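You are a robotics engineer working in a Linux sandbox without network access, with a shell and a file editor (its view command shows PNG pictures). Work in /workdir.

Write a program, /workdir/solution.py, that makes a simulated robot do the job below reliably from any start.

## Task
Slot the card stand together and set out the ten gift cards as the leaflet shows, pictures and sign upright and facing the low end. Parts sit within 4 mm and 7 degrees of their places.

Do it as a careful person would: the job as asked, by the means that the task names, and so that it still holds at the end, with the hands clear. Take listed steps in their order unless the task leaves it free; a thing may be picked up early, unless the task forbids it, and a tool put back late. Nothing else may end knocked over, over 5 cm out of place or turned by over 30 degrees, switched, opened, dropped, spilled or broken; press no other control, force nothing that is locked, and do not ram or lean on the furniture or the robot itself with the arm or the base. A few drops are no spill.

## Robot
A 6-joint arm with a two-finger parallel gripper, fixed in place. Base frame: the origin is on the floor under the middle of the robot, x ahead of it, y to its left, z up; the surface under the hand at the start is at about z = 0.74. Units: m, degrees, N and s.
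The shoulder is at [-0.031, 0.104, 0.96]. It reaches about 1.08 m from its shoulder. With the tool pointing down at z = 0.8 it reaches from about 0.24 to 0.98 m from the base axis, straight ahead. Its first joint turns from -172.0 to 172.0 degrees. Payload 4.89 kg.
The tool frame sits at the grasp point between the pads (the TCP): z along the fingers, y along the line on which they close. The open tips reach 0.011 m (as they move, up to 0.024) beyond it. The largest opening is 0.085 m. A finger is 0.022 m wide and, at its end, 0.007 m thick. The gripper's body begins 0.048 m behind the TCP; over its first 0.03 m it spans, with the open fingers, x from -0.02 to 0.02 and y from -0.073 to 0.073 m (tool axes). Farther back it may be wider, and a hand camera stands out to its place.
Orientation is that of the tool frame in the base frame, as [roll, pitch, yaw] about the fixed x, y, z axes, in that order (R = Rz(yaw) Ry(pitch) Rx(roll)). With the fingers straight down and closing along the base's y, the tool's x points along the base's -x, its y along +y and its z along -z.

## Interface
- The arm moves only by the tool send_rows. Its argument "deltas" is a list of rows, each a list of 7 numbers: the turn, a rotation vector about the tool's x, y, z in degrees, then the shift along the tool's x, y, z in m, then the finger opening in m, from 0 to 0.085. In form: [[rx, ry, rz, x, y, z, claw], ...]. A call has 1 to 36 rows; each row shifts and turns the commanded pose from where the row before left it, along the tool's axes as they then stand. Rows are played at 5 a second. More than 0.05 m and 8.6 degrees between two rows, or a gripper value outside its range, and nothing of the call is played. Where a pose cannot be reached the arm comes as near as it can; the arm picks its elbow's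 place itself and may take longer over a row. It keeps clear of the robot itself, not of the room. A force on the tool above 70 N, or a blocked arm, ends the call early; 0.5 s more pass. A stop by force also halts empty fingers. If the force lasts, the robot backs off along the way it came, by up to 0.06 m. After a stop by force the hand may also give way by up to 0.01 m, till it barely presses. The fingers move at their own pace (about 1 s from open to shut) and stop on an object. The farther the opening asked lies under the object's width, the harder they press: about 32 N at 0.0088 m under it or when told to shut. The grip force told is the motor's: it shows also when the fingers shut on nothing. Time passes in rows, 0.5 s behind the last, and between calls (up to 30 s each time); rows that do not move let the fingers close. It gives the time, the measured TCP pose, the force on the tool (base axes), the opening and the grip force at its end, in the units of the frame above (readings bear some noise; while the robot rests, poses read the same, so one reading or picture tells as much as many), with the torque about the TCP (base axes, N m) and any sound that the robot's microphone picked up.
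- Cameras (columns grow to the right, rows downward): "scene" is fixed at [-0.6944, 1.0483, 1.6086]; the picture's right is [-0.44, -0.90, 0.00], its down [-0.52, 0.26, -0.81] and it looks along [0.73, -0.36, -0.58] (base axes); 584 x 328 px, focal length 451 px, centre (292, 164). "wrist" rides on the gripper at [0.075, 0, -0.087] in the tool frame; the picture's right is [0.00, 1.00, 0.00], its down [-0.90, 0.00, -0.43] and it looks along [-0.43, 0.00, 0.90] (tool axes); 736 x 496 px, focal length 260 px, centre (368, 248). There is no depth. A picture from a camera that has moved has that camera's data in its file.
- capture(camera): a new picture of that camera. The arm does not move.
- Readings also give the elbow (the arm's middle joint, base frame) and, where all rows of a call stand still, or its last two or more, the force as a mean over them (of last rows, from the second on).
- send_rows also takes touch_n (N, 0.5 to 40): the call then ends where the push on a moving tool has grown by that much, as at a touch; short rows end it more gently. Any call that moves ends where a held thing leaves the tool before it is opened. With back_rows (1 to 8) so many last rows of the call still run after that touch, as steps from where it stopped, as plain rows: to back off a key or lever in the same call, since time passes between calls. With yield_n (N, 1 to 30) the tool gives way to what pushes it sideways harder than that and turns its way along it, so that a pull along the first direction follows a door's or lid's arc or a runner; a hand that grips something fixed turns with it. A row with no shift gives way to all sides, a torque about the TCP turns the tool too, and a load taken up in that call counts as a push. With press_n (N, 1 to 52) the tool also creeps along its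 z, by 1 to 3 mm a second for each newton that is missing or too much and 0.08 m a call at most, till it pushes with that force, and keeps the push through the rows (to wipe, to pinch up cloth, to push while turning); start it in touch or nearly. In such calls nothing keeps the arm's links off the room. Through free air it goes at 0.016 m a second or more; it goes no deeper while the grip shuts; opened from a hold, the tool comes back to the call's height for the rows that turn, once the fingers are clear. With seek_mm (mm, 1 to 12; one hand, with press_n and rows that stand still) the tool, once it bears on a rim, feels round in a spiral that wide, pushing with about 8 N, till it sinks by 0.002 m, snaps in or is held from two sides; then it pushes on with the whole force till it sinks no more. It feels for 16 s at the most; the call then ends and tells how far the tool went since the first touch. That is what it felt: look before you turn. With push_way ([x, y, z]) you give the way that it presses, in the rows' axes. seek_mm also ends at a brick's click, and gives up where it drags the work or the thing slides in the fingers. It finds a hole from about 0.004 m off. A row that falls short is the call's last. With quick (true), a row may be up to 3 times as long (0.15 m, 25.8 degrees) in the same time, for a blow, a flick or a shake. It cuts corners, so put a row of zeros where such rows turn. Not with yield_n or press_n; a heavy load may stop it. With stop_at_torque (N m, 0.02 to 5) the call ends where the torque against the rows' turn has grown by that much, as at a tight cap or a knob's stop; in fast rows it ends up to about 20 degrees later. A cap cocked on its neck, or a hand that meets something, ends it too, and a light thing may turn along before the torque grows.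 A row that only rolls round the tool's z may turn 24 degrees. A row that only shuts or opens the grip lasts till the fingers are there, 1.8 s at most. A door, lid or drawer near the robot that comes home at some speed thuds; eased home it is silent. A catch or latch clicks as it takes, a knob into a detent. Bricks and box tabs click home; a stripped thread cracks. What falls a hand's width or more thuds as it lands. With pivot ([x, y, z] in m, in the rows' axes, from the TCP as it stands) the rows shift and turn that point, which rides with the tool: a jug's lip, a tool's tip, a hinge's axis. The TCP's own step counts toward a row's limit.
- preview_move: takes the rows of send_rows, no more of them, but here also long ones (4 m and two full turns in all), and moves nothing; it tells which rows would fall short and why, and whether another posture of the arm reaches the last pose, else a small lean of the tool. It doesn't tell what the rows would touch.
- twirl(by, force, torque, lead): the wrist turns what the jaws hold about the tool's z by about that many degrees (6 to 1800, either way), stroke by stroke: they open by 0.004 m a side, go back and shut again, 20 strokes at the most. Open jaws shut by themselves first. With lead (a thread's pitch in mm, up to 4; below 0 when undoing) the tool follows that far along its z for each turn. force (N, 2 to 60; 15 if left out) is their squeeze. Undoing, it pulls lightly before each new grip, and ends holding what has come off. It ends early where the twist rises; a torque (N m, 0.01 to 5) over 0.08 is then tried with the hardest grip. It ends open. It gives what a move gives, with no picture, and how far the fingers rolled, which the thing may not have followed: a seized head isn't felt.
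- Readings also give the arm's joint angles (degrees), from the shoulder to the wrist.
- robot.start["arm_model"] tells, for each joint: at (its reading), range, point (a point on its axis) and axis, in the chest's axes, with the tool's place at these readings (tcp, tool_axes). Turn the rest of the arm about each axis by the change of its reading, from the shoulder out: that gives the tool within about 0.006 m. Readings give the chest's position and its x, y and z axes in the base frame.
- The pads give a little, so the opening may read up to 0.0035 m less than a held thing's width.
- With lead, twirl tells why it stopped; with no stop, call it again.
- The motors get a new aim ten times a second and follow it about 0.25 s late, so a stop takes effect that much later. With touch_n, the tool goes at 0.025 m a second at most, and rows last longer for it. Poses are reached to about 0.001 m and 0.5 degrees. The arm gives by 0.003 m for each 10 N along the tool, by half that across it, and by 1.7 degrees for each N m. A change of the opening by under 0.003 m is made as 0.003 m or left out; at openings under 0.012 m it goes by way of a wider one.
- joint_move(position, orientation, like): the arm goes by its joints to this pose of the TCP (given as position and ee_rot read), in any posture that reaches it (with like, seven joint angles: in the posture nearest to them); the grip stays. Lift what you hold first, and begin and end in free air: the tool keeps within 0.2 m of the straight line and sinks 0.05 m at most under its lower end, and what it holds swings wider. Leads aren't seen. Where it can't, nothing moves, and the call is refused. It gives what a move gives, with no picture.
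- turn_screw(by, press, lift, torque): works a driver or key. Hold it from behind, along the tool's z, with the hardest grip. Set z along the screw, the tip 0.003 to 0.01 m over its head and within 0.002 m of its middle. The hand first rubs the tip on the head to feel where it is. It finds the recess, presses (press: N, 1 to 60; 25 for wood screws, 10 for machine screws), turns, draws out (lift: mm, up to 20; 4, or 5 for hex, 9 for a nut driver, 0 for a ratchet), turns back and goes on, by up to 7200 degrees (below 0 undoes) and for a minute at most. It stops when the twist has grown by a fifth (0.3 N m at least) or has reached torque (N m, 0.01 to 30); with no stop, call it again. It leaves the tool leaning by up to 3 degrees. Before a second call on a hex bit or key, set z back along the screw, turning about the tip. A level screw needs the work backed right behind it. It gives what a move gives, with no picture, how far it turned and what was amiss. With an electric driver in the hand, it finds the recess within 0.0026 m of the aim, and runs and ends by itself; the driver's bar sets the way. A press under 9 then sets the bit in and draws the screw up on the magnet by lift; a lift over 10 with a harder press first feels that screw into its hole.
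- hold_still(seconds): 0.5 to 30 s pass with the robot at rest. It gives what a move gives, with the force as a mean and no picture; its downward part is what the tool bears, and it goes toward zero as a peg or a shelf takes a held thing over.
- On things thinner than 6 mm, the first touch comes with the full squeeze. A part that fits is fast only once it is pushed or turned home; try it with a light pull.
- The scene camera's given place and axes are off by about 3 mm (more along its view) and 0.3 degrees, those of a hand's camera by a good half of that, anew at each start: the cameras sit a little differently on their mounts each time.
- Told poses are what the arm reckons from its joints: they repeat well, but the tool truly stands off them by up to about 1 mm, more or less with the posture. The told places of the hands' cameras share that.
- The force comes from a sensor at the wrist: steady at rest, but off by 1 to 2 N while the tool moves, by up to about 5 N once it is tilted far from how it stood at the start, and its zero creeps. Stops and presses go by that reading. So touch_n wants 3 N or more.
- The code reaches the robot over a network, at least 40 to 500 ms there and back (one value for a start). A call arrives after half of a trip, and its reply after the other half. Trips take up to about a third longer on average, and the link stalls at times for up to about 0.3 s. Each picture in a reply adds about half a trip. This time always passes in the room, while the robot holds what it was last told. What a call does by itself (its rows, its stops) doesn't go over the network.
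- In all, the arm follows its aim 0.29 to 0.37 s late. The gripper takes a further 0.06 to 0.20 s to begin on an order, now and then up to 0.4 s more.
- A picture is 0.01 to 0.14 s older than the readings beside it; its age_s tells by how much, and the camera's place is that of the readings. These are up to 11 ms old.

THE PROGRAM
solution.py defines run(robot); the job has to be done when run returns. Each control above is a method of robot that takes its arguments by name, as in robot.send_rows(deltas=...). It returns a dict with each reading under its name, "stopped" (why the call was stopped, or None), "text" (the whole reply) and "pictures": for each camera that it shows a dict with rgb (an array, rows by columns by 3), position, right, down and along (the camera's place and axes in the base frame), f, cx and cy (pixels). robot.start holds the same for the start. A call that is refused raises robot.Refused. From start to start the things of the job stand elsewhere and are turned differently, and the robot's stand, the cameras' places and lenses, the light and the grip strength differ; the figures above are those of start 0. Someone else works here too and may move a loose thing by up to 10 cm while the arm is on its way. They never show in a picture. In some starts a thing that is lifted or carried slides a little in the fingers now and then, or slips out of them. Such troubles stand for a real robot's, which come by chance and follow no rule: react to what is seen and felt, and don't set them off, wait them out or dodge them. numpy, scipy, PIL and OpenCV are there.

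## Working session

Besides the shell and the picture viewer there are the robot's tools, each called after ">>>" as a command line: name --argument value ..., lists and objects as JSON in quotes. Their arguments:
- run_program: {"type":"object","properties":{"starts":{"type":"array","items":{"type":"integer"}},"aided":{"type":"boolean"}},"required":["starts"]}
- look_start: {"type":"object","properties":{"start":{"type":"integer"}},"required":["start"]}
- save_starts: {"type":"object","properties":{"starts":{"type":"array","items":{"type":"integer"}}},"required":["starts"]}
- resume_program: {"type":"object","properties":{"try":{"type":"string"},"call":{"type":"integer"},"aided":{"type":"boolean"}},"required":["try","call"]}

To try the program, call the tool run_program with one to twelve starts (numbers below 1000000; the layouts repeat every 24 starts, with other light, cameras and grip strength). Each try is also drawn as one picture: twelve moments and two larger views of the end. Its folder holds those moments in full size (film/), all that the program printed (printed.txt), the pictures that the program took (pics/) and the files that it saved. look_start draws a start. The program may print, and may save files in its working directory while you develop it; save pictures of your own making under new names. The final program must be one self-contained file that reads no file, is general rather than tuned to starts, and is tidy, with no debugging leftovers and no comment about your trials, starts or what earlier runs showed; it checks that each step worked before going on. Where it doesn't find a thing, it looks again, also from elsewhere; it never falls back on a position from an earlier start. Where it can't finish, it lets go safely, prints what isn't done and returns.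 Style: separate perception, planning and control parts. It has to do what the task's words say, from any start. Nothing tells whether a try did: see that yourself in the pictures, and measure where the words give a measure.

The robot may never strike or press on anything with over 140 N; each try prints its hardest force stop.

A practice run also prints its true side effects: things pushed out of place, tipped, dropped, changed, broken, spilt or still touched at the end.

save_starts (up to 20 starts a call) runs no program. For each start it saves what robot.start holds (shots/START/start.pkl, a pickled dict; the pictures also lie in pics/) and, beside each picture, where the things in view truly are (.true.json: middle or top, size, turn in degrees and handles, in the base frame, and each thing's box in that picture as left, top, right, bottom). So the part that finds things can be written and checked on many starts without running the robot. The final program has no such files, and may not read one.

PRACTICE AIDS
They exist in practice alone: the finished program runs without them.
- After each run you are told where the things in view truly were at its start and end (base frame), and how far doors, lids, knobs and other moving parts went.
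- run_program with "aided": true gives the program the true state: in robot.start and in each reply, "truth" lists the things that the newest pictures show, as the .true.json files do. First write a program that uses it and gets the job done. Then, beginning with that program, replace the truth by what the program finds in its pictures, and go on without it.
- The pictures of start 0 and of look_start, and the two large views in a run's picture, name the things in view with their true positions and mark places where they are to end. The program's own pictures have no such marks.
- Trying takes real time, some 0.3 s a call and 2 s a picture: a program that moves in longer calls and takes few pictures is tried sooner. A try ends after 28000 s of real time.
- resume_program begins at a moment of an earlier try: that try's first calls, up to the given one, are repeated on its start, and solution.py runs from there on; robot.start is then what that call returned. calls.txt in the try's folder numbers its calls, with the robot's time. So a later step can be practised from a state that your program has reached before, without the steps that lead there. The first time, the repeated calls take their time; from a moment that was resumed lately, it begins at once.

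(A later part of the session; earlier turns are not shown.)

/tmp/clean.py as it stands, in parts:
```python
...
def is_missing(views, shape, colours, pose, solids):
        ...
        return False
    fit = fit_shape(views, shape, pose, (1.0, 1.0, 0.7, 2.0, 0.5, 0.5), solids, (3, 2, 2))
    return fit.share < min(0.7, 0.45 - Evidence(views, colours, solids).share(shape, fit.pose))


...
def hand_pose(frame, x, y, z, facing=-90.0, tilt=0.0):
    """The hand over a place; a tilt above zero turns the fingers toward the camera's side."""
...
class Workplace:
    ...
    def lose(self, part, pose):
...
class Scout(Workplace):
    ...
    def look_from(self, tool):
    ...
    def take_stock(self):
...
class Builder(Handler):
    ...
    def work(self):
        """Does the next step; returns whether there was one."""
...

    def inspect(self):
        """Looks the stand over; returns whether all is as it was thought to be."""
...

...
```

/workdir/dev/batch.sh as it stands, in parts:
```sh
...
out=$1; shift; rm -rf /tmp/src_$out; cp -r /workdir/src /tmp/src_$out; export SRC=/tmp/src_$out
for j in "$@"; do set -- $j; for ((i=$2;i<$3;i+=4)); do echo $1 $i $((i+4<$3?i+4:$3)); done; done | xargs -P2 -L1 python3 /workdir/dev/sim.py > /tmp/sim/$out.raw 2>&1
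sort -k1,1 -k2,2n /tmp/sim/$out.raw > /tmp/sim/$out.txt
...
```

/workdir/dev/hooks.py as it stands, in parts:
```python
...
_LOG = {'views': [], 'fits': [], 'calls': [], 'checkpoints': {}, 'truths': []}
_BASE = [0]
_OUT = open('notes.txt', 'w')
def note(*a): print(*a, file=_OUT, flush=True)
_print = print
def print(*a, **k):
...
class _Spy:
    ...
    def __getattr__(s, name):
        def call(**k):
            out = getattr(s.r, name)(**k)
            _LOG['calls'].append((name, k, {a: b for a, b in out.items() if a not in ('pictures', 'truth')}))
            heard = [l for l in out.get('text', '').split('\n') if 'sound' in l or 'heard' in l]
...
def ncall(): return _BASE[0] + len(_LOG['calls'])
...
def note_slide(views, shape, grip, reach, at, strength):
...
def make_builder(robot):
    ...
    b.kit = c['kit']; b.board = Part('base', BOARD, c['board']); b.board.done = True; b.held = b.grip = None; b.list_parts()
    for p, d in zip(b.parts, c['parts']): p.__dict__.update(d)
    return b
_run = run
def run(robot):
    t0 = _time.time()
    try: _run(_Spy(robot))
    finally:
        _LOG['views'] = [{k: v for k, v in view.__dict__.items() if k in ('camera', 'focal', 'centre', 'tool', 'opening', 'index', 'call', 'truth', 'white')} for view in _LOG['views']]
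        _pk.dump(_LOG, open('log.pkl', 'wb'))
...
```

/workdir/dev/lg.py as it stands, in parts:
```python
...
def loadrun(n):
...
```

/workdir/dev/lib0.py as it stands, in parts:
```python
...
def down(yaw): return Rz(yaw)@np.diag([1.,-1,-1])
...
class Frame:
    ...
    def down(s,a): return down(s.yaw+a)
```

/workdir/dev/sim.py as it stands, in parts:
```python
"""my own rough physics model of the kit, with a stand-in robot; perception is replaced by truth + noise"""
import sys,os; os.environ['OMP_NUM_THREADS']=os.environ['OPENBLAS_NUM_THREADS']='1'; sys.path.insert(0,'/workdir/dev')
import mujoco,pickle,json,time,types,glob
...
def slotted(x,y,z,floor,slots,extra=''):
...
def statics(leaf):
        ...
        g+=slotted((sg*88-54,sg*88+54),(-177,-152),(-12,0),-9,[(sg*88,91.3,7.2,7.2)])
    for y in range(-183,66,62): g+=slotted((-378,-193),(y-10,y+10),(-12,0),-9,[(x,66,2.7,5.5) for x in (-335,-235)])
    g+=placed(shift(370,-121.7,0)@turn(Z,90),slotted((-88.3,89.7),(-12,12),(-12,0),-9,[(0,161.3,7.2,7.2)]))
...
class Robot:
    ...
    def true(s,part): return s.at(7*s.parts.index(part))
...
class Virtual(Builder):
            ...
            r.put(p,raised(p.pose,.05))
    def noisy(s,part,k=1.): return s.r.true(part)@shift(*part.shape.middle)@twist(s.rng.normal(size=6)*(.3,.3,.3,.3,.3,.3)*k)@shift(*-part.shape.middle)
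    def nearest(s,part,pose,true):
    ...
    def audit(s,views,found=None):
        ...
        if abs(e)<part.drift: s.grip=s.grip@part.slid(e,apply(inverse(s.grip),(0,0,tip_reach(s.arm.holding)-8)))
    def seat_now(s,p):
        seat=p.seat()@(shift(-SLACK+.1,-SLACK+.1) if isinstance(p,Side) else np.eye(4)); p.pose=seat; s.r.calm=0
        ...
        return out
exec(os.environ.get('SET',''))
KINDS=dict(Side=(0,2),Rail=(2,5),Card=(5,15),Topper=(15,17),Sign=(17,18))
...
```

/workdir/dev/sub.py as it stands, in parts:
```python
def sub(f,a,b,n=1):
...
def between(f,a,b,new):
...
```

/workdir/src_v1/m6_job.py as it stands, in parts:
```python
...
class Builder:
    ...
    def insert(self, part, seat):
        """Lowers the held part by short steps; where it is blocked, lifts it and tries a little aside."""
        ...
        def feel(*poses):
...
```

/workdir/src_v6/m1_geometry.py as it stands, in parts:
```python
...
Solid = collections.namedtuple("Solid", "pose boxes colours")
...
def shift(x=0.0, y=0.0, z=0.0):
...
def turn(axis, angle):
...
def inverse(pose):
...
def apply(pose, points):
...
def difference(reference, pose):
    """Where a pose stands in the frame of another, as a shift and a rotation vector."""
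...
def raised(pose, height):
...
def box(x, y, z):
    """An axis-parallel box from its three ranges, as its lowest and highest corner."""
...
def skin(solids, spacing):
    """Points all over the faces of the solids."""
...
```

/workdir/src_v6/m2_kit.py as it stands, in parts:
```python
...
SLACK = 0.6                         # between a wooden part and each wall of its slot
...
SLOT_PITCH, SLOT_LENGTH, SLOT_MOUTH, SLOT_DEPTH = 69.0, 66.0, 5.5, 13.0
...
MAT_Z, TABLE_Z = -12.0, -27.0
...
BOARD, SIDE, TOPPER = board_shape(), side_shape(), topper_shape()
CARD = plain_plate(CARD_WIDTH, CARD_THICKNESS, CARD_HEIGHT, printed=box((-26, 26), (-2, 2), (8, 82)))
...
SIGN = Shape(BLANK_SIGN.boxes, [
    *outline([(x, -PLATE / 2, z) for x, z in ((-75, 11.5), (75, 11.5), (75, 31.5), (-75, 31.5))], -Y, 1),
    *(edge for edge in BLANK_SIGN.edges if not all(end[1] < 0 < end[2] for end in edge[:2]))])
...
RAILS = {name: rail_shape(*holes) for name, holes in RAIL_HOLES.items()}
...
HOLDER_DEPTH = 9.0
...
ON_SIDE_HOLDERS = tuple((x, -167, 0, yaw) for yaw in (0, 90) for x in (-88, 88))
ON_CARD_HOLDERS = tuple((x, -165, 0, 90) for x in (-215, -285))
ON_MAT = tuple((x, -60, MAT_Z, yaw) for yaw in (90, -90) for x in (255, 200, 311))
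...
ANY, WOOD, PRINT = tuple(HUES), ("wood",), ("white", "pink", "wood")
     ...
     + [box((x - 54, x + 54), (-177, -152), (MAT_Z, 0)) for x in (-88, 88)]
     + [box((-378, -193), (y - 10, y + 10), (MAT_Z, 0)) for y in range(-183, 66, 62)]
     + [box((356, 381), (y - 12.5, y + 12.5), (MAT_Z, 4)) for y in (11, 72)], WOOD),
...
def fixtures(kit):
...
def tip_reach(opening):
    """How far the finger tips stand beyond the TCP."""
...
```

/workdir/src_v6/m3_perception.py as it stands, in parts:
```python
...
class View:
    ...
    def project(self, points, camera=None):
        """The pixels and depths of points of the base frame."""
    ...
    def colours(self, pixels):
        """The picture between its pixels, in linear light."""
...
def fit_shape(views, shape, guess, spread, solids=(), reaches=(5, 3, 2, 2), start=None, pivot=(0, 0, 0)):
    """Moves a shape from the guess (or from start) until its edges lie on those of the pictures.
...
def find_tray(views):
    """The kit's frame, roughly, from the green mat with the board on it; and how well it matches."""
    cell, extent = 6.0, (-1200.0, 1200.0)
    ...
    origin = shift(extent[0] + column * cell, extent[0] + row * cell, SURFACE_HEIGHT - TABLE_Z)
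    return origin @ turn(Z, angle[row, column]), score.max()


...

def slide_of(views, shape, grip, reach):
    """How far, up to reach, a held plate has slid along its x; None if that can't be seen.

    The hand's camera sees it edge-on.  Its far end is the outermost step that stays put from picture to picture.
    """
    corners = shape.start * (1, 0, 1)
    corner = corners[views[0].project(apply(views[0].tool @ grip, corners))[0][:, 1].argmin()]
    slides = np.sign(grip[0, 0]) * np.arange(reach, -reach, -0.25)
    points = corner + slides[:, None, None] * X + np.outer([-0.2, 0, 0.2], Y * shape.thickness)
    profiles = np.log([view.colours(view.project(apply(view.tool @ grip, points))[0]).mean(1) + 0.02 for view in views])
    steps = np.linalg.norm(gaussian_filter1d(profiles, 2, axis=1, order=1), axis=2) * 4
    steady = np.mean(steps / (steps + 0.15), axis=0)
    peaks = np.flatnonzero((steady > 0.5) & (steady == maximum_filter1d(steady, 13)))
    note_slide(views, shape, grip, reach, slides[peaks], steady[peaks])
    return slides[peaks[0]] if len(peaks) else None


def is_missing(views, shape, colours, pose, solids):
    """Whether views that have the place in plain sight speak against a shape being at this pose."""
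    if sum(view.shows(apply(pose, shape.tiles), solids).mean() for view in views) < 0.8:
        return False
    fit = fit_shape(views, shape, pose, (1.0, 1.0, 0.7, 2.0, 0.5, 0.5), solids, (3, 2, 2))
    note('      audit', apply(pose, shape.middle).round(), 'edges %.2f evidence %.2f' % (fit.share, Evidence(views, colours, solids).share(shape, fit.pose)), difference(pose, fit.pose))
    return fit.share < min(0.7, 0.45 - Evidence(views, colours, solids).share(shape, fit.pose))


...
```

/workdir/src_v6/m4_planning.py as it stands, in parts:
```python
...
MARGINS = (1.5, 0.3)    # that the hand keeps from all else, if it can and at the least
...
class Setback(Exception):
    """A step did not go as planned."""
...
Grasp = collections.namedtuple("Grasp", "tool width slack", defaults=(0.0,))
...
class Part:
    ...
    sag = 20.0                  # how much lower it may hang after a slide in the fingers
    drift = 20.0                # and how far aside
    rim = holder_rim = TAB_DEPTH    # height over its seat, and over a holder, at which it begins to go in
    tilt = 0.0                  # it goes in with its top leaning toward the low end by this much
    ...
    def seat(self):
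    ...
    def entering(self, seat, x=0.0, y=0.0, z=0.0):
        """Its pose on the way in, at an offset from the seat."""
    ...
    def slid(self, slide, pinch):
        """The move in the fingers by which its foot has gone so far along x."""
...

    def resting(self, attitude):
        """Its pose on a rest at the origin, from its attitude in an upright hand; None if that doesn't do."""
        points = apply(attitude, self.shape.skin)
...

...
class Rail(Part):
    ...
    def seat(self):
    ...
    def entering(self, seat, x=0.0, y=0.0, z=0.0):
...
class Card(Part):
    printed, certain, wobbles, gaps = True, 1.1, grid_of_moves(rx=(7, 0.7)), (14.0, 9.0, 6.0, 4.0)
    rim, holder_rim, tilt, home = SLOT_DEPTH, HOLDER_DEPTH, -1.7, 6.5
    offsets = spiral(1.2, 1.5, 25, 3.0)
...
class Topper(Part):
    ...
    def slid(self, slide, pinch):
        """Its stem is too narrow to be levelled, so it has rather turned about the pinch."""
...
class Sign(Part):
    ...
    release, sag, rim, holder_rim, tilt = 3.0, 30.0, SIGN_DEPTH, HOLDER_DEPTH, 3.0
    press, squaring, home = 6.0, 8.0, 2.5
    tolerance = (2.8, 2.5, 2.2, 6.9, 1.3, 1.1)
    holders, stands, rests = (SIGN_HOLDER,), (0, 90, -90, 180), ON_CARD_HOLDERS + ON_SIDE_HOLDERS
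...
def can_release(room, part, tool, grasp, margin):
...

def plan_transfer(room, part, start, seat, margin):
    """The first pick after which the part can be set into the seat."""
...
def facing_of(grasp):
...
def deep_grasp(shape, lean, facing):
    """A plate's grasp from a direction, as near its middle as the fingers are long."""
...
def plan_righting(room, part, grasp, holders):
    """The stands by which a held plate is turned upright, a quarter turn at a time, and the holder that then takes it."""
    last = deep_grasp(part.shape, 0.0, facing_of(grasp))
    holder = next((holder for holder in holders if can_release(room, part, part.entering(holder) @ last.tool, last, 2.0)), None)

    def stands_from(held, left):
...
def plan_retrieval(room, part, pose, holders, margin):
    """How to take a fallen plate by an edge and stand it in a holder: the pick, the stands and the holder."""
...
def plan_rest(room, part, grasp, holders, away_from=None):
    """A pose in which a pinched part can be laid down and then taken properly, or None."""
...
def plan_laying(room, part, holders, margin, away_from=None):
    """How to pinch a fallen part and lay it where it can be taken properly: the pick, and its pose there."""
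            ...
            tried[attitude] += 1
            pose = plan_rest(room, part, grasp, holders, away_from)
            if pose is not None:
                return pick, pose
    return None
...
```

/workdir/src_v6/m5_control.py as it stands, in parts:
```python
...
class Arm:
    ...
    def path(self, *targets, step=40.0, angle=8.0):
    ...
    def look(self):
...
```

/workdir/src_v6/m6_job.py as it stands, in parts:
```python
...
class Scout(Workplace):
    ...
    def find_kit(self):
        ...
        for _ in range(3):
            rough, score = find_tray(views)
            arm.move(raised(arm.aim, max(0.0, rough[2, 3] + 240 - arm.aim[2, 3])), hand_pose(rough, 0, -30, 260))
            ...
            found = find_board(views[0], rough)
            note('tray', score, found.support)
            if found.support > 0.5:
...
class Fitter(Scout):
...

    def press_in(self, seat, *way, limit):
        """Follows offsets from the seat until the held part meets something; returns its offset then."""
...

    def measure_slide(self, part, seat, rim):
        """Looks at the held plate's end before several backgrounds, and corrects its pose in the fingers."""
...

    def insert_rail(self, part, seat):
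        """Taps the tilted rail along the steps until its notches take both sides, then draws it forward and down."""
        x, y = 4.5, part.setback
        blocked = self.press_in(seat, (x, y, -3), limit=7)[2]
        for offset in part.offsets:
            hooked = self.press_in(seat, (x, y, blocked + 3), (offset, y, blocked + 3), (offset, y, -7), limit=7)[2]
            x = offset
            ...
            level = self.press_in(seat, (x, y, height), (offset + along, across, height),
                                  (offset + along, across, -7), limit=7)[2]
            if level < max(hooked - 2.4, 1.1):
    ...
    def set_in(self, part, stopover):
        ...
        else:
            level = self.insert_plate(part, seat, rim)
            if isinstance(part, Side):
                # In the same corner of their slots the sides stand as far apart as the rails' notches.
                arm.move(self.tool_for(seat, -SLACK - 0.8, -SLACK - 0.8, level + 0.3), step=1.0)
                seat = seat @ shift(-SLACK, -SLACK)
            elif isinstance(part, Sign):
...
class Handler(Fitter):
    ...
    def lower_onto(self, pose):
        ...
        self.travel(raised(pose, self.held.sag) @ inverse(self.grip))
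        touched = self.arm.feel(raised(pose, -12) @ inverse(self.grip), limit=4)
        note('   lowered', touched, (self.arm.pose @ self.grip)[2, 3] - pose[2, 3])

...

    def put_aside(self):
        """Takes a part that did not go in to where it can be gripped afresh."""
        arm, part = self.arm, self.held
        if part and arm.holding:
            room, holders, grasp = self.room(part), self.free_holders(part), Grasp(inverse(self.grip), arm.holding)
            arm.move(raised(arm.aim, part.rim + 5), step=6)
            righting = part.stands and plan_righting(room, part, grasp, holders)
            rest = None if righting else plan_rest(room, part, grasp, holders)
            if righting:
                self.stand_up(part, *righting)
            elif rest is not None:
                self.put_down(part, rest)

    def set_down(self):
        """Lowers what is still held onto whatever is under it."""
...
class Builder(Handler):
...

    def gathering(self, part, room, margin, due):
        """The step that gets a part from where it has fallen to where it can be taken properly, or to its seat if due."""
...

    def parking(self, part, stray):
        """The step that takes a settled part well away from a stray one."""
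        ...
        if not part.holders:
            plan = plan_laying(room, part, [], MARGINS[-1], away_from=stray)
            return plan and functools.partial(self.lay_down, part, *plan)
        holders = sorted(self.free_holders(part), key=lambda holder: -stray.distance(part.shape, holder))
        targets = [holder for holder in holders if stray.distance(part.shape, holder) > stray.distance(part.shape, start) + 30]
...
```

```bash
cd /workdir; cat > dev/blocks.py <<'EOF'
import glob,re,collections,sys
import numpy as np
cnt=collections.Counter()
for f in sorted(glob.glob('/workdir/runs/%s*/notes.txt'%sys.argv[1])):
    secs=re.split(r'(?m)^== ',open(f).read())[1:]
    for s in secs:
        head=s.split('\n')[0]
        if ' move ' not in head or 'ASKEW' in s: continue
        kind=head.split(' move')[0].split()[-1]
        feels=re.findall(r'feel \d+ (\[.*?\]) -> (\[.*?\])',s)
        if not feels or kind=='rail': continue
        cnt[kind]+=1
        lv=float(feels[0][1].strip('[]').split()[2])
        if len(feels)>1 or lv>2:
            tb=re.findall(r'truth-belief (\[.*?\]) yaw \S+ tilt (\S+)',s)
            print(f.split('/')[3],head.split(' move')[0],len(feels),re.sub(' +',' ',' '.join(a+b for a,b in feels[:1])),'last',re.sub(' +',' ',feels[-1][0]+feels[-1][1]),[re.sub(' +',' ',a)+b for a,b in tb[:2]])
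print(cnt)
EOF
python3 dev/blocks.py "02[0-4]"
```

```text
021_start4 white card 1 [ 0. 0. -8.][0.23 0.55 3.26] last [ 0. 0. -8.][0.23 0.55 3.26] ['[ 0.54 0.54 -0.13]6', '[ 0.4 0.52 -3.51]2']
021_start4 green card 1 [ 0. 0. -8.][-0.31 -0.07 3.76] last [ 0. 0. -8.][-0.31 -0.07 3.76] ['[0.42 0.33 0.01]6', '[ 0.67 0.5 -0.14]2']
021_start5 pink card 10 [ 0. 0. -8.][-0.5 0.19 12.54] last [ 0. 1.5 -8. ][-0.09 1.91 0.01] ['[-0.08 -0.63 -0.59]6', '[ 0.26 -0.14 0.36]2']
021_start5 red card 1 [ 0. 0. -8.][0.34 0.09 2.27] last [ 0. 0. -8.][0.34 0.09 2.27] ['[-0.86 1.23 -2.2 ]2', '[-1.61 -0.36 -3.01]2']
021_start7 teal card 3 [ 0. 0. -8.][ 0.93 -0.11 13.37] last [ 0. 0. -8.][-0.17 0.64 -0.4 ] ['[-0.34 -0.63 -0.57]6', '[-1.26 0.31 0.23]2']
021_start9 black card 5 [ 0. 0. -8.][-0.05 0.13 14.26] last [ 1.2 0. -8. ][1.37 0.5 0. ] ['[-1.89 3.32 -0.59]6', '[-1.73 1.19 -0.25]2']
022_start11 red card 3 [ 0. 0. -8.][-0.26 0.15 10.93] last [ 0. 0. -8.][-0.45 -0.12 -0.2 ] ['[ 0.24 -0.5 0.03]5', '[-0.74 -0.35 -0. ]1']
022_start11 purple card 3 [ 0. 0. -8.][ 0.46 0.01 11.43] last [ 0. 0. -8.][-0.04 -0.46 -4.19] ['[-0.17 -0.29 0.34]6', '[ 0.26 -0.1 0.03]2']
022_start11 yellow card 3 [ 0. 0. -8.][-0.4 0.58 12.15] last [ 0. 0. -8.][-0.27 -0.38 -4.29] ['[ 0.57 -1.18 0.01]6', '[ 0.7 -0.77 1.32]2']
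022_start12 black card 3 [ 0. 0. -8.][ 0.16 0.3 11.05] last [ 0. 0. -8.][ 0.01 -0.17 0. ] ['[-0.94 0.03 0.71]6', '[ -1.59 0.34 -11.22]2']
022_start13 left side 6 [ 0. 0. -8.][-0.56 0.17 6.64] last [-1.6 0. -8. ][-1.51 0.13 0. ] ['[ 1.53 -0.67 0.31]0', '[-0.41 -0.88 0.62]0']
022_start13 right side 3 [ 0. 0. -8.][ 0.03 -0.14 6.57] last [ 0. 0. -8.][ 0.49 -0.07 0. ] ['[-0.39 0.62 0.41]0', '[-0.89 -0.03 0.21]0']
022_start16 left butterfly 1 [ 0. 0. -8.][0.03 0.46 3.98] last [ 0. 0. -8.][0.03 0.46 3.98] []
022_start17 left side 4 [ 0. 0. -8.][-0.44 0.02 6.67] last [-0.8 0. -8. ][-0.93 -0.28 0. ] ['[ 0.75 -0.17 0.56]0', '[0.79 0.34 0.09]0']
022_start19 black card 5 [ 0. 0. -8.][-0.19 0.4 12.22] last [ 1.2 0. -8. ][ 0.81 0.42 -0.1 ] ['[-0.68 0.12 0.1 ]5', '[-0.61 0.19 0.86]2']
022_start19 white card 3 [ 0. 0. -8.][-0.42 0.5 15.6 ] last [ 0. 0. -8.][0.04 0.54 0.21] ['[ 0.38 -0.46 -0.43]6', '[ 0.48 -0.41 -15.98]2']
022_start19 teal card 1 [ 0. 0. -8.][-0.01 0.44 5.06] last [ 0. 0. -8.][-0.01 0.44 5.06] ['[ 0.44 -0.44 -0.18]6', '[ 0.47 -0.48 -3.28]2']
022_start20 white card 3 [ 0. 0. -8.][ 0.25 -0.11 12.15] last [ 0. 0. -8.][ 0.09 -0.15 -0.1 ] ['[-0.06 -0.27 0.07]5', '[-0.9 -0.37 0.67]2']
022_start20 pink card 9 [ 0. 0. -8.][-0.35 0.76 11.74] last [ 0. -1.5 -8. ][-0.02 -1.04 -4. ] ['[-0.28 -0.63 -0.09]6', '[-0.48 -0.67 -0.27]5']
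022_start21 left side 3 [ 0. 0. -8.][-0.47 -0.18 6.42] last [ 0. 0. -8.][-0.54 -0.23 -0.08] ['[ 1.43 -0.09 -0.7 ]0', '[ 0.77 -0.08 -0.81]0']
023_start23 right side 3 [ 0. 0. -8.][-0.33 0.07 6.46] last [ 0. 0. -8.][0.3 0.18 0.1 ] ['[0.24 0.05 0.11]0', '[ 0.42 -0.48 0.06]0']
023_start23 yellow card 3 [ 0. 0. -8.][-0.73 -0.07 11.37] last [ 0. 0. -8.][-0.88 -0.31 -4. ] ['[ 0.78 -0.77 -0.21]6', '[ 0.37 -0.71 0.66]2']
023_start24 teal card 5 [ 0. 0. -8.][-0.31 0.05 14.2 ] last [ 1.2 0. -8. ][ 1.35 -0.59 -0.1 ] ['[-0.69 -0.22 0.02]6', '[-1.57 0.23 -0.23]2']
023_start27 right side 4 [ 0. 0. -8.][-0.33 0.36 6.03] last [-0.8 0. -8. ][-0.55 0.4 -0.02] ['[ 0.04 -0.32 -0.01]0', '[ 0.78 0.25 -0.22]0']
023_start28 left side 3 [ 0. 0. -8.][-0. 0.26 6.49] last [ 0. 0. -8.][-0.1 0.06 -0. ] ['[ 0.47 -0.45 0.12]0', '[ 0.83 0.39 -0.48]0']
023_start28 right side 3 [ 0. 0. -8.][ 0.69 -0.23 30.86] last [ 0. 0. -8.][ 0.24 0.11 -0.48] ['[-0.62 0.32 0.22]0', '[-26.67 -0.14 -24.75]10']
023_start28 right side 3 [ 0. 0. -8.][ 0.28 -0.17 4.07] last [ 0. 0. -8.][-0.11 -0.12 -0.3 ] ['[ 0.24 -0.05 0.11]0', '[ 0.48 -0.03 -2.14]4']
023_start28 teal card 1 [ 0. 0. -8.][-0.31 0.49 3.26] last [ 0. 0. -8.][-0.31 0.49 3.26] ['[ 0.62 -0.73 -0.37]6', '[ 0.06 -0.3 -2.89]2']
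023_start28 left butterfly 13 [ 0. 0. -8.][ 0.09 0.08 21.11] last [ 0. -1.4 -8. ][-0.08 -1.12 6.6 ] []
023_start29 black card 5 [ 0. 0. -8.][-0.53 0.4 12.39] last [ 1.2 0. -8. ][1.03 0.85 0.3 ] ['[-0.48 2.76 -0.07]5', '[-0.7 0.94 0.35]1']
023_start29 left butterfly 3 [ 0. 0. -8.][ 0.28 -1.16 11.93] last [ 0. 0. -8.][-0.46 0.31 -0.2 ] []
023_start29 sign 9 [ 0. 0. -8.][ 0.03 -0.71 9.44] last [ 0. 0.7 -8. ][0.03 1.88 0.08] ['[-0.86 0.41 -0.2 ]0', '[-0.86 0.41 0.14]3']
023_start30 orange card 1 [ 0. 0. -8.][0.12 0.25 2.65] last [ 0. 0. -8.][0.12 0.25 2.65] ['[-0.68 -0.61 0.24]6', '[-0.93 0.02 -2.29]2']
023_start31 red card 1 [ 0. 0. -8.][0.12 0.1 3.64] last [ 0. 0. -8.][0.12 0.1 3.64] ['[-0.5 0.01 -0.79]5', '[-0.38 0.49 -0.02]2']
023_start31 purple card 3 [ 0. 0. -8.][ 0.56 -0.12 13.39] last [ 0. 0. -8.][ 0.52 -0.09 0.1 ] ['[-0.16 -0.25 -0.44]6', '[ 0.27 -0.07 0.11]2']
023_start31 right butterfly 1 [ 0. 0. -8.][-0.43 -0.14 2.48] last [ 0. 0. -8.][-0.43 -0.14 2.48] []
023_start31 sign 3 [ 0. 0. -8.][ 0.78 -0.21 22.55] last [ 0. 0. -8.][-0.12 0.34 -0.33] ['[ 0.17 -0.55 -0.44]0', '[ 1.12 -0.57 -13.36]2']
023_start36 left side 7 [ 0. 0. -8.][ 0.67 -0.28 15.68] last [ 1.6 0. -8. ][ 1.64 -0.09 -0.7 ] ['[ 0.3 -0.22 -0.14]0', '[ 0.64 -0.46 -10.93]5']
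023_start36 sign 38 [ 0. 0. -8.][ 0.8 1.03 25.04] last [ 0. 0. -8.][-0.23 0.82 -1.44] ['[ 0.47 1. -0.26]0', '[ 4.02 -0.09 -14.14]5']
023_start36 sign 38 [ 0. 0. -8.][ 0.06 0.51 15.75] last [ 0. 0. -8.][-0.08 0.7 0.54] ['[-0.68 1.45 -0.7 ]0', '[-0.07 0.39 -1.35]3']
024_start41 red card 58 [ 0. 0. -8.][-0.05 0.07 12.29] last [-4.8 1.5 -8. ][-4.94 0.78 8.7 ] ['[ 0.49 0.42 -1.05]6', '[ 0.31 0.93 -0.86]2']
024_start41 teal card 46 [ 0. 0. -8.][-0.01 0.69 14.54] last [-4.8 1.5 -8. ][-4.97 1.12 8.9 ] ['[ 0.04 1.4 -0.95]6', '[-0.31 0.12 -1.18]2']
024_start43 orange card 1 [ 0. 0. -8.][-0.03 0.31 2.04] last [ 0. 0. -8.][-0.03 0.31 2.04] ['[ 0.41 -0.55 0.57]6', '[ 0.32 -0.64 1.01]2']
024_start45 black card 30 [ 0. 0. -8.][-0.42 0.27 12.12] last [ 0. 0. -8.][0.04 0.54 0.11] ['[-1.15 1.55 0.5 ]6', '[-1.09 0.54 0.98]2']
024_start45 black card 14 [ 0. 0. -8.][-0.36 -0.27 11.66] last [-1.2 1.5 -8. ][-1.38 0.6 -0.15] ['[-0.46 1.32 0.61]4', '[-0.13 0.44 0.91]2']
024_start50 blue card 1 [ 0. 0. -8.][0.44 0.62 5.45] last [ 0. 0. -8.][0.44 0.62 5.45] ['[ 1.19 0.05 -0.68]6', '[ 2.22 -0.09 -5.38]2']
024_start50 pink card 58 [ 0. 0. -8.][ 0.12 -0.08 12.09] last [-4.8 1.5 -8. ][-4.73 1.1 8.92] ['[ 1.96 0.05 -0.54]6', '[ 2.03 -0.58 -0.11]2']
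024_start50 yellow card 1 [ 0. 0. -8.][-0.16 1. 6.49] last [ 0. 0. -8.][-0.16 1. 6.49] ['[ 1.48 0.45 -0.87]6', '[ 1.56 -0.53 -7.41]2']
Counter({'card': 443, 'side': 79, 'butterfly': 56, 'sign': 29})
```

```bash
cd /workdir; cat dev/sub.py; cat > /tmp/e1.py <<'EOF'
import sys; sys.path.insert(0,'/workdir/dev')
from sub import *
sub(2,"box((-378, -193), (y - 10, y + 10), (MAT_Z, 0))","box((-375, -195), (y - 10, y + 10), (MAT_Z, 4))")
sub(2,"tuple((x, -165, 0, 90) for x in (-215, -285))","tuple((x, -165, 4, 90) for x in (-215, -285))")
sub(4,"rim, holder_rim, tilt, home = SLOT_DEPTH, HOLDER_DEPTH, -1.7, 6.5","rim, holder_rim, tilt, home = SLOT_DEPTH, SLOT_DEPTH, -1.7, 6.5")
between(3,"def slide_of(","def is_missing(",'''def slide_of(views, shape, grip, reach):
    """How far, up to reach, a held plate has slid along its x; zero if that can't be seen.

    The hand's camera sees it edge-on.  Its far end is a step no wider than itself that stays put in all pictures.
    """
    corners = shape.start * (1, 0, 1)
    corner = corners[views[0].project(apply(views[0].tool @ grip, corners))[0][:, 1].argmin()]
    slides = np.sign(grip[0, 0]) * np.arange(reach, -reach, -0.25)

    def steps_along(lines):
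        points = corner + slides[:, None, None] * X + np.outer(lines, Y)
        profiles = [view.colours(view.project(apply(view.tool @ grip, points))[0]).mean(1) for view in views]
        return np.linalg.norm(gaussian_filter1d(np.log(np.add(profiles, 0.02)), 2, axis=1, order=1), axis=2) * 4

    beside = np.minimum(*(steps_along(side * (shape.thickness / 2 + np.array([2.5, 3.5]))) for side in (1, -1)))
    steps = np.maximum(steps_along(np.array([-0.2, 0, 0.2]) * shape.thickness) - beside, 0)
    steady = np.mean(steps / (steps + 0.15), axis=0)
    peaks = np.flatnonzero((steady > max(0.55, 0.9 * steady.max())) & (steady == maximum_filter1d(steady, 13)))
    note_slide(views, shape, grip, reach, slides[peaks], steady[peaks])
    return slides[peaks[0]] if len(peaks) else 0.0


''')
sub(4,"    drift = 20.0                # and how far aside\n","    drift = 20.0                # and how far aside, if the hand's camera can see that\n")
sub(4,"    press, squaring, home = 6.0, 8.0, 2.5\n","    press, squaring, home, drift = 6.0, 8.0, 2.5, 0.0\n")
between(6,"    def press_in(","    def insert_rail(",'''    def press_in(self, seat, *way, limit, step=2.0):
        """Follows offsets from the seat until the held part meets something; returns its height over the seat then."""
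        self.arm.feel(*(self.tool_for(seat, *offset) for offset in way), limit=limit, step=step)
        note(f'   feel {ncall()}', np.array(way[-1]), '->', self.offset_from(seat), 'F', seat[:3, :3].T @ self.arm.force)
        return self.offset_from(seat)[2]

    def probe(self, seat, rim, offsets, home, **touch):
        """Lowers the held part at one offset after another; returns whether it got under the height home."""
        way = []
        for x, y in offsets:
            way += [(x, y, way[0][2])] if way else []
            level = self.press_in(seat, *way, (x, y, -8), **touch)
            if level < -6.5:
                raise Setback("it found nothing to stand on")
            if level < home:
                return True
            way = [(x, y, max(level, rim) + 2.5)]
        return False

    def square_up(self, part, seat, rim):
        """Presses the held plate onto the rim beside its slot, which tells how low it hangs."""
        x, y, level = self.offset_from(seat)
        height = max(level + rim + 2, rim + 0.6 * part.sag)
        self.arm.move(self.tool_for(seat, x, y, height), self.tool_for(seat, y=-7.5, z=height), step=6, rest=0)
        slide = self.press_in(seat, (0, -7.5, rim - 12), limit=part.squaring) - rim
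        if slide < -4:
            raise Setback("it found no rim")
        self.grip = self.grip @ shift(z=-slide)

    def see_slide(self, part, seat, height):
        """How far the held plate has slid aside, from looks at its end before several backgrounds."""
        views = []
        for y, z in ((-7.5, 24), (-7.5, 15), (0, 8), (0, 0)):
            self.arm.move(self.tool_for(seat, y=y, z=height + z), step=8)
            views.append(self.arm.look())
        return slide_of(views, part.shape, self.grip, part.drift)

    def insert_plate(self, part, seat, rim):
        """Lowers the held part into its slot; if it is blocked, finds out how it hangs and tries a little aside."""
        if self.probe(seat, rim, [(0, 0)], part.home, limit=part.press):
            return
        near, far = part.offsets[:9], part.offsets[9:]
        for offsets, looking in ((near, False), (near, True), (far, False)) if part.drift else ((near, False), (far, False)):
            self.square_up(part, seat, rim)
            if looking:
                pinch = apply(inverse(self.grip), (0, 0, tip_reach(self.arm.holding) - 8))
                self.grip = self.grip @ part.slid(self.see_slide(part, seat, rim + 12), pinch)
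            self.arm.move(self.tool_for(seat, y=self.offset_from(seat)[1], z=rim + 3), self.tool_for(seat, z=rim + 3),
                          step=6, rest=0)
            if self.probe(seat, rim, offsets, min(part.home, 3.0), limit=part.press):
                return
        raise Setback("it does not go in")

    def insert_topper(self, part, seat):
        """A push on its free end would tip the rail, so a butterfly must hang straight and goes in very gently."""
        if part.tries < 4 and abs(self.see_slide(part, seat, part.rim + part.sag - 3)) > 2.5:
            raise Setback("it has slid in the fingers")
        if not self.probe(seat, part.rim, part.offsets[:5], part.home, limit=2.5, step=0.5):
            raise Setback("it does not go in")

''')
sub(6,"blocked = self.press_in(seat, (x, y, -3), limit=7)[2]","blocked = self.press_in(seat, (x, y, -3), limit=7)")
sub(6,"(offset, y, -7), limit=7)[2]","(offset, y, -7), limit=7)")
sub(6,"(offset + along, across, -7), limit=7)[2]","(offset + along, across, -7), limit=7)")
sub(6,'''        else:
            level = self.insert_plate(part, seat, rim)
            if isinstance(part, Side):
                # In the same corner of their slots the sides stand as far apart as the rails' notches.
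                arm.move(self.tool_for(seat, -SLACK - 0.8, -SLACK - 0.8, level + 0.3), step=1.0)''','''        elif isinstance(part, Topper) and stopover is None:
            self.insert_topper(part, seat)
        else:
            self.insert_plate(part, seat, rim)
            if isinstance(part, Side):
                # In the same corner of their slots the sides stand as far apart as the rails' notches.
                arm.move(self.tool_for(seat, -SLACK - 0.8, -SLACK - 0.8, self.offset_from(seat)[2] + 0.3), step=1.0)''')
between(6,"    def put_aside(","    def set_down(",'''    def put_aside(self):
        """Takes a part that did not go in to where it can be gripped afresh."""
        arm, part = self.arm, self.held
        if part and arm.holding:
            room, holders, grasp = self.room(part), self.free_holders(part), Grasp(inverse(self.grip), arm.holding)
            arm.move(raised(arm.aim, part.rim + 5), step=6)
            if part.stands and (righting := plan_righting(room, part, grasp, holders)):
                self.stand_up(part, *righting)
            elif not part.stands and (holder := holder_for(room, part, grasp, holders)) is not None:
                self.set_in(part, holder)
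            elif (rest := plan_rest(room, part, grasp, holders)) is not None:
                self.put_down(part, rest)

''')
sub(4,'''def plan_transfer(''','''def holder_for(room, part, grasp, holders):
    """The first of the holders into which the part can be set by this grasp, or None."""
    return next((holder for holder in holders if can_release(room, part, part.entering(holder) @ grasp.tool, grasp, 2.0)), None)


def plan_transfer(''')
sub(4,'''    last = deep_grasp(part.shape, 0.0, facing_of(grasp))
    holder = next((holder for holder in holders if can_release(room, part, part.entering(holder) @ last.tool, last, 2.0)), None)
''','''    holder = holder_for(room, part, deep_grasp(part.shape, 0.0, facing_of(grasp)), holders)
''')
sub(4,'''            pose = plan_rest(room, part, grasp, holders, away_from)
            if pose is not None:
                return pick, pose''','''            pose = plan_rest(room, part, grasp, holders, away_from)
            if pose is not None and not part.lies_as(pose):
                return pick, pose''')
sub(4,'''    def resting(self, attitude):
        """Its pose on a rest''','''    def lies_as(self, pose):
        """Whether it has about this place already, and the same kind of face down."""
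        moved = apply(pose, self.shape.middle) - apply(self.pose, self.shape.middle)
        return np.linalg.norm(moved) < 10 and np.allclose(np.abs(pose[2, :3]), np.abs(self.pose[2, :3]), atol=0.2)

    def resting(self, attitude):
        """Its pose on a rest''')
between(6,"    def gathering(","    def parking(",'''    def retrieving(self, part, room, margin, due):
        """The step that gets a part from where it has fallen into a holder or, if it is due, to its seat."""
        holders = self.free_holders(part)
        if part.stands:
            plan = plan_retrieval(room, part, part.pose, holders, margin)
            return plan and functools.partial(self.retrieve, part, *plan)
        for target in holders + [None] * due:
            pick = plan_transfer(room, part, part.pose, part.seat() if target is None else target, margin)
            if pick:
                return functools.partial(self.move, part, pick, target)
        return None

    def laying(self, part, room, margin, away_from=None):
        """The step that lays a part where it is easier to take."""
        plan = plan_laying(room, part, self.free_holders(part), margin, away_from)
        return plan and functools.partial(self.lay_down, part, *plan)

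    def gathering(self, part, room, margin, due):
        """The step that picks up a stray part; once its edge has escaped the fingers, rather by a pinch across it."""
        first = part.stands and part.failures and self.laying(part, room, margin)
        return first or self.retrieving(part, room, margin, due) or self.laying(part, room, margin)

''')
sub(6,'''            plan = plan_laying(room, part, [], MARGINS[-1], away_from=stray)
            return plan and functools.partial(self.lay_down, part, *plan)
''','''            return self.laying(part, room, MARGINS[-1], away_from=stray)
''')
sub(6,"        touched = self.arm.feel(raised(pose, -12)","        self.arm.feel(raised(pose, -12)")
sub(6,"note('   lowered', touched, ","note('   lowered', ")
sub(6,"rough, score = find_tray(views)","rough = find_tray(views)")
sub(6,"note('tray', score, found.support)","note('tray', found.support)")
sub(3,"turn(Z, angle[row, column]), score.max()","turn(Z, angle[row, column])")
sub(3,"from the green mat with the board on it; and how well it matches.","from the green mat with the board on it.")
s=open('/workdir/dev/sim.py').read()
s=s.replace("slotted((-378,-193),(y-10,y+10),(-12,0),-9","slotted((-375,-195),(y-10,y+10),(-12,4),-9")
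a=s.index("    def measure_slide("); b=s.index("    def seat_now(")
s=s[:a]+'''    def see_slide(s,part,seat,height):
        s.arm.move(s.tool_for(seat,y=-7.5,z=height+24),s.tool_for(seat,z=height),step=8)
        e=difference(s.arm.pose@s.grip,s.nearest(part,s.arm.pose@s.grip,s.r.true(part)))[0]+s.rng.normal()*.6
        return e if abs(e)<part.drift else 0.
'''+s[b:]
open('/workdir/dev/sim.py','w').write(s)
s=open('/workdir/dev/hooks.py').read()
s=s.replace("        def call(**k):\n","        def call(**k):\n            if len(_LOG['calls']) > CAP: raise SystemExit('call cap')\n",1).replace("_BASE = [0]\n","_BASE = [0]\nCAP = 800\n").replace("    try: _run(_Spy(robot))\n","    try: _run(_Spy(robot))\n    except SystemExit as e: print('CAPPED')\n")
open('/workdir/dev/hooks.py','w').write(s)
EOF
python3 /tmp/e1.py && ./build.sh src/m6_job.py dev/hooks.py && python3 dev/next.py 24.50 780 && python3 dev/next.py 24.50 850; python3 dev/next.py 24.49 147
```

```text
def sub(f,a,b,n=1):
    f={'1':'m1_geometry','2':'m2_kit','3':'m3_perception','4':'m4_planning','5':'m5_control','6':'m6_job'}.get(str(f),f)
    f=f if '/' in f else f'/workdir/src/{f}.py'
    s=open(f).read(); assert s.count(a)>=1,(f,a); assert n==0 or s.count(a)==1,('many',f,a); open(f,'w').write(s.replace(a,b))
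def between(f,a,b,new):
    f={'1':'m1_geometry','2':'m2_kit','3':'m3_perception','4':'m4_planning','5':'m5_control','6':'m6_job'}.get(str(f),f)
    f=f if '/' in f else f'/workdir/src/{f}.py'
    s=open(f).read(); i=s.index(a); k=s.index(b,i) if b else len(s); open(f,'w').write(s[:i]+new+s[k:])
drag pink card 5.3s
 pose [-319.1  -43.7    5.   -90.     0.9   -0.9]
search left butterfly 0.0s
lay_down right side 0.6s
 pick [ 46.7 -19.4  80.  -69.3  69.3  69.3] (46.7, np.float64(0.0)) opening 70.7 slant 16.427046115340065
 pose [ -52.4 -187.     3.   -69.3  -69.3   69.3]
```

```bash
cd /workdir/dev; cat > t_insp.py <<'EOF'
from lg import *
import re
def riding(shape,depth):
    half=np.ptp(shape.skin[:,0])/2; a=np.degrees(np.arcsin(depth/2/half))
    return [shift(-s*dx,0,depth/2)@turn(Y,s*a) for s in (1,-1) for dx in (1,5)]
for r in sys.argv[1:]:
    L,V=loadrun(r); c=L['checkpoints'][max(L['checkpoints'])]; kit=c['kit']; n=len(V); views=[V[i] for i in range(n-3,n)]
    parts=[p for p in c['parts'] if p['pose'] is not None]
    def shape_of(p): k=p['name'].split()[-1]; return dict(side=SIDE,card=CARD,butterfly=TOPPER,sign=SIGN).get(k) or RAILS[p['name']]
    out=[]
    for p in parts:
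        if not p['name'].endswith('card'): continue
        solids=[*fixtures(kit),Solid(c['board'],BOARD.boxes,WOOD)]+[Solid(q['pose'],shape_of(q).boxes,ANY) for q in parts if q is not p]
        f0=max((fit_shape(views,CARD,p['pose']@turn(X,a),(1,1,.7,2,.5,.5),solids,(3,2,2)) for a in (0,-4,4,8,-8)),key=lambda f:f.share)
        f00=fit_shape(views,CARD,p['pose'],(1,1,.7,2,.5,.5),solids,(3,2,2))
        f1=max((fit_shape(views,CARD,p['pose']@m,(3,1,2,4,3,1),solids,(5,3,2,2)) for m in riding(CARD,13)),key=lambda f:f.share)
        e=difference(p['pose'],f1.pose)
        out.append('%s %.2f %.2f/%.2f(%.0f,%.0f)'%(p['name'][:3],f00.share,f0.share,f1.share,e[2],e[4]))
    print(r,' '.join(out),flush=True)
EOF
python3 t_insp.py 24.49 24.42 24.45 24.46 24.47 24.48 24.51 24.43
```

```text
24.49 red 0.48 0.59/0.68(7,13) bla 0.60 0.85/0.42(7,10) whi 0.91 0.91/0.42(7,-11) blu 0.54 0.87/0.48(9,-8) pur 0.89 0.89/0.62(2,4) ora 0.93 0.93/0.51(4,-6) tea 0.78 0.78/0.61(4,-7) pin 0.87 0.87/0.41(4,-9) gre 0.80 0.80/0.43(5,13) yel 0.83 0.83/0.50(3,-6)
24.42 red 0.89 0.89/0.76(7,10) bla 0.81 0.94/0.64(6,-6) whi 0.95 0.95/0.61(5,5) blu 0.82 0.82/0.55(8,14) pur 0.85 0.90/0.66(3,5) ora 0.95 0.95/0.41(5,-8) tea 0.80 0.80/0.60(6,-9) pin 0.88 0.88/0.44(6,8) gre 0.96 0.96/0.52(6,-13) yel 0.91 0.91/0.42(6,-11)
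24.45 red 0.84 0.86/0.67(6,7) bla 0.82 0.83/0.59(6,-8) whi 0.90 0.90/0.65(5,-6) blu 0.77 0.77/0.54(4,6) pur 0.86 0.94/0.43(5,-8) ora 0.88 0.88/0.41(7,-8) tea 0.76 0.76/0.59(5,-7) pin 0.92 0.92/0.41(6,14) gre 0.90 0.94/0.49(8,13) yel 0.90 0.90/0.41(4,9)
24.46 red 0.79 0.79/0.64(6,7) bla 0.78 0.96/0.55(7,11) whi 0.91 0.91/0.73(6,4) blu 0.87 0.87/0.60(6,8) pur 0.93 0.93/0.53(4,5) ora 0.90 0.90/0.42(7,-7) tea 0.81 0.81/0.51(5,-12) pin 0.88 0.88/0.42(6,13) gre 0.92 0.92/0.47(6,14) yel 0.90 0.90/0.63(9,-6)
24.47 red 0.91 0.95/0.65(6,-8) bla 0.93 0.93/0.55(6,11) whi 0.86 0.88/0.54(7,9) blu 0.72 0.76/0.58(6,9) pur 0.83 0.87/0.56(5,-6) ora 0.97 0.97/0.89(2,0) tea 0.84 0.84/0.63(5,-9) pin 0.96 0.96/0.50(4,7) gre 0.99 0.99/0.58(7,-13) yel 0.92 0.92/0.54(4,7)
24.48 red 0.75 0.86/0.58(7,7) bla 0.83 0.85/0.58(5,-6) whi 0.85 0.85/0.52(6,11) blu 0.82 0.82/0.55(5,7) pur 0.79 0.85/0.59(5,7) ora 0.82 0.83/0.87(2,-0) tea 0.81 0.81/0.57(4,-11) pin 0.81 0.87/0.50(6,7) gre 0.91 0.91/0.52(4,10) yel 0.87 0.87/0.50(5,-9)
24.51 red 0.84 0.93/0.60(6,9) bla 0.84 0.84/0.59(8,-7) whi 0.79 0.84/0.47(6,-9) blu 0.89 0.89/0.42(5,7) pur 0.94 0.94/0.54(3,5) ora 0.97 0.97/0.44(4,-7) tea 0.86 0.86/0.44(5,11) pin 0.91 0.91/0.48(3,-6) gre 0.94 0.94/0.42(6,-12) yel 0.87 0.87/0.41(4,8)
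24.43 red 0.90 0.95/0.57(7,12) bla 0.86 0.86/0.49(8,9) whi 0.68 0.95/0.63(7,13) blu 0.80 0.80/0.52(5,-10) pur 0.73 0.90/0.45(4,8) ora 0.88 0.88/0.50(6,-8) tea 0.88 0.88/0.63(7,-6) pin 0.87 0.87/0.49(9,7) gre 0.90 0.90/0.51(5,-14) yel 0.93 0.93/0.56(4,6)
```

```bash
cd /workdir; cat > /tmp/e2.py <<'EOF'
import sys; sys.path.insert(0,'/workdir/dev')
from sub import *
sub(3,'''def is_missing(''','''def fit_in_place(views, shape, pose, solids):
    return fit_shape(views, shape, pose, (1.0, 1.0, 0.7, 2.0, 0.5, 0.5), solids, (3, 2, 2))


def shows_card_in(views, seat, solids):
    """Whether the views bear out a card that stands level in the seat, however it leans."""
    return any(fit_in_place(views, CARD, seat @ turn(X, lean), solids).share > 0.68 for lean in (-6, 6, -3, 3, 0))


def is_missing(''')
sub(3,"    fit = fit_shape(views, shape, pose, (1.0, 1.0, 0.7, 2.0, 0.5, 0.5), solids, (3, 2, 2))\n    note(","    fit = fit_in_place(views, shape, pose, solids)\n    note(")
between(6,"    def inspect(","def run(",'''    def work_through(self):
        while self.work():
            pass

    def inspect(self):
        """Looks the stand over; returns whether all is as it was thought to be."""
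        done, self.arm.claw = [part.done for part in self.parts], 85.0
        places = ((-60, -150, 200, -90, -20), (60, -150, 200, -90, -20), (0, -10, 260, -90, 0))
        views = [self.look_from(hand_pose(self.kit, *place)) for place in places]
        self.audit(views)
        for part in self.parts:
            if part.done and isinstance(part, Card) and not shows_card_in(views, part.seat(), self.solids(part)):
                print(f"{part.name}: it needs a closer look")
                self.lose(part, part.pose)
        return done == [part.done for part in self.parts]

    def build(self):
        self.take_stock()
        self.work_through()
        for _ in range(3):
            if self.inspect():
                break
            self.work_through()


''')
s=open('/workdir/dev/hooks.py').read()
s=s.replace("    for p, d in zip(b.parts, c['parts']): p.__dict__.update(d)\n","    for p, d in zip(b.parts, c['parts']): p.__dict__.update(d)\n    b.take_stock = lambda: None\n")
open('/workdir/dev/hooks.py','w').write(s)
s=open('/workdir/dev/sim.py').read()
s=s.replace("    def noisy(s,part","    def take_stock(s): pass\n    def noisy(s,part",1).replace("exec(os.environ.get('SET',''))","shows_card_in=lambda *a:True\nexec(os.environ.get('SET',''))")
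open('/workdir/dev/sim.py','w').write(s)
EOF
python3 /tmp/e2.py; cat dev/strip.py; python3 dev/strip.py /tmp/clean.py; cat dev/batch.sh
```

```text
"""builds the final solution.py: the sources without the development notes"""
import ast,glob,sys,re
src=''.join(open(f).read() for f in sorted(glob.glob('/workdir/src/m*.py')))
def is_note(n):
    if not isinstance(n,ast.Expr): return False
    v=n.value.body if isinstance(n.value,ast.IfExp) else n.value
    return isinstance(v,ast.Call) and isinstance(v.func,ast.Name) and (v.func.id.startswith('note') or v.func.id=='checkpoint')
drop={i for n in ast.walk(ast.parse(src)) if is_note(n) for i in range(n.lineno,n.end_lineno+1)}
out='\n'.join(l for i,l in enumerate(src.split('\n'),1) if i not in drop).rstrip()+'\n'
out=out.replace('make_builder(robot)','Builder(robot)')
tree=ast.parse(out)
names={n.id for n in ast.walk(tree) if isinstance(n,ast.Name) and isinstance(n.ctx,ast.Load)}|{n.attr for n in ast.walk(tree) if isinstance(n,ast.Attribute) and isinstance(n.ctx,ast.Load)}
defined={n.name for n in ast.walk(tree) if isinstance(n,(ast.FunctionDef,ast.ClassDef))}|{n.id for n in ast.walk(tree) if isinstance(n,ast.Name) and isinstance(n.ctx,ast.Store)}
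args={n.arg for n in ast.walk(tree) if isinstance(n,ast.arg)}|{(a.asname or a.name) for n in ast.walk(tree) if isinstance(n,(ast.Import,ast.ImportFrom)) for a in n.names}|{n.name for n in ast.walk(tree) if isinstance(n,ast.ExceptHandler)}
import builtins
print('unused:',sorted(defined-names-{'_','__init__','run'}))
print('undefined:',sorted({n.id for n in ast.walk(tree) if isinstance(n,ast.Name)}-defined-args-set(dir(builtins))))
for f in ast.walk(tree):
    if isinstance(f,ast.FunctionDef):
        loads={n.id for n in ast.walk(f) if isinstance(n,ast.Name) and isinstance(n.ctx,ast.Load)}
        st={n.id for n in ast.walk(f) if isinstance(n,ast.Name) and isinstance(n.ctx,ast.Store)}|{a.arg for a in f.args.args}
        u=st-loads-{'_','self'}
        if u: print('unused in',f.name,u)
L=out.split('\n'); print(len(L),'lines; over 125:',[i for i,l in enumerate(L,1) if len(l)>125])
open(sys.argv[1] if len(sys.argv)>1 else '/workdir/solution.py','w').write(out)
unused: []
undefined: []
unused in slid {'pinch'}
unused in unblock {'part'}
2581 lines; over 125: [147, 752, 931, 937, 949, 952, 1508, 1548, 1618, 1669, 1944, 2198, 2325, 2453, 2500, 2509]
#!/bin/bash
# batch.sh OUT "Kind a b" ... : runs on a frozen copy of src
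out=$1; shift; rm -rf /tmp/src_$out; cp -r /workdir/src /tmp/src_$out; export SRC=/tmp/src_$out
for j in "$@"; do set -- $j; for ((i=$2;i<$3;i+=4)); do echo $1 $i $((i+4<$3?i+4:$3)); done; done | xargs -P2 -L1 python3 /workdir/dev/sim.py > /tmp/sim/$out.raw 2>&1
sort -k1,1 -k2,2n /tmp/sim/$out.raw > /tmp/sim/$out.txt
awk '{n[$1]++; if($3=="FAIL")f[$1]++} END{for(k in n) print k,f[k]+0,"failed of",n[k]}' /tmp/sim/$out.txt
```

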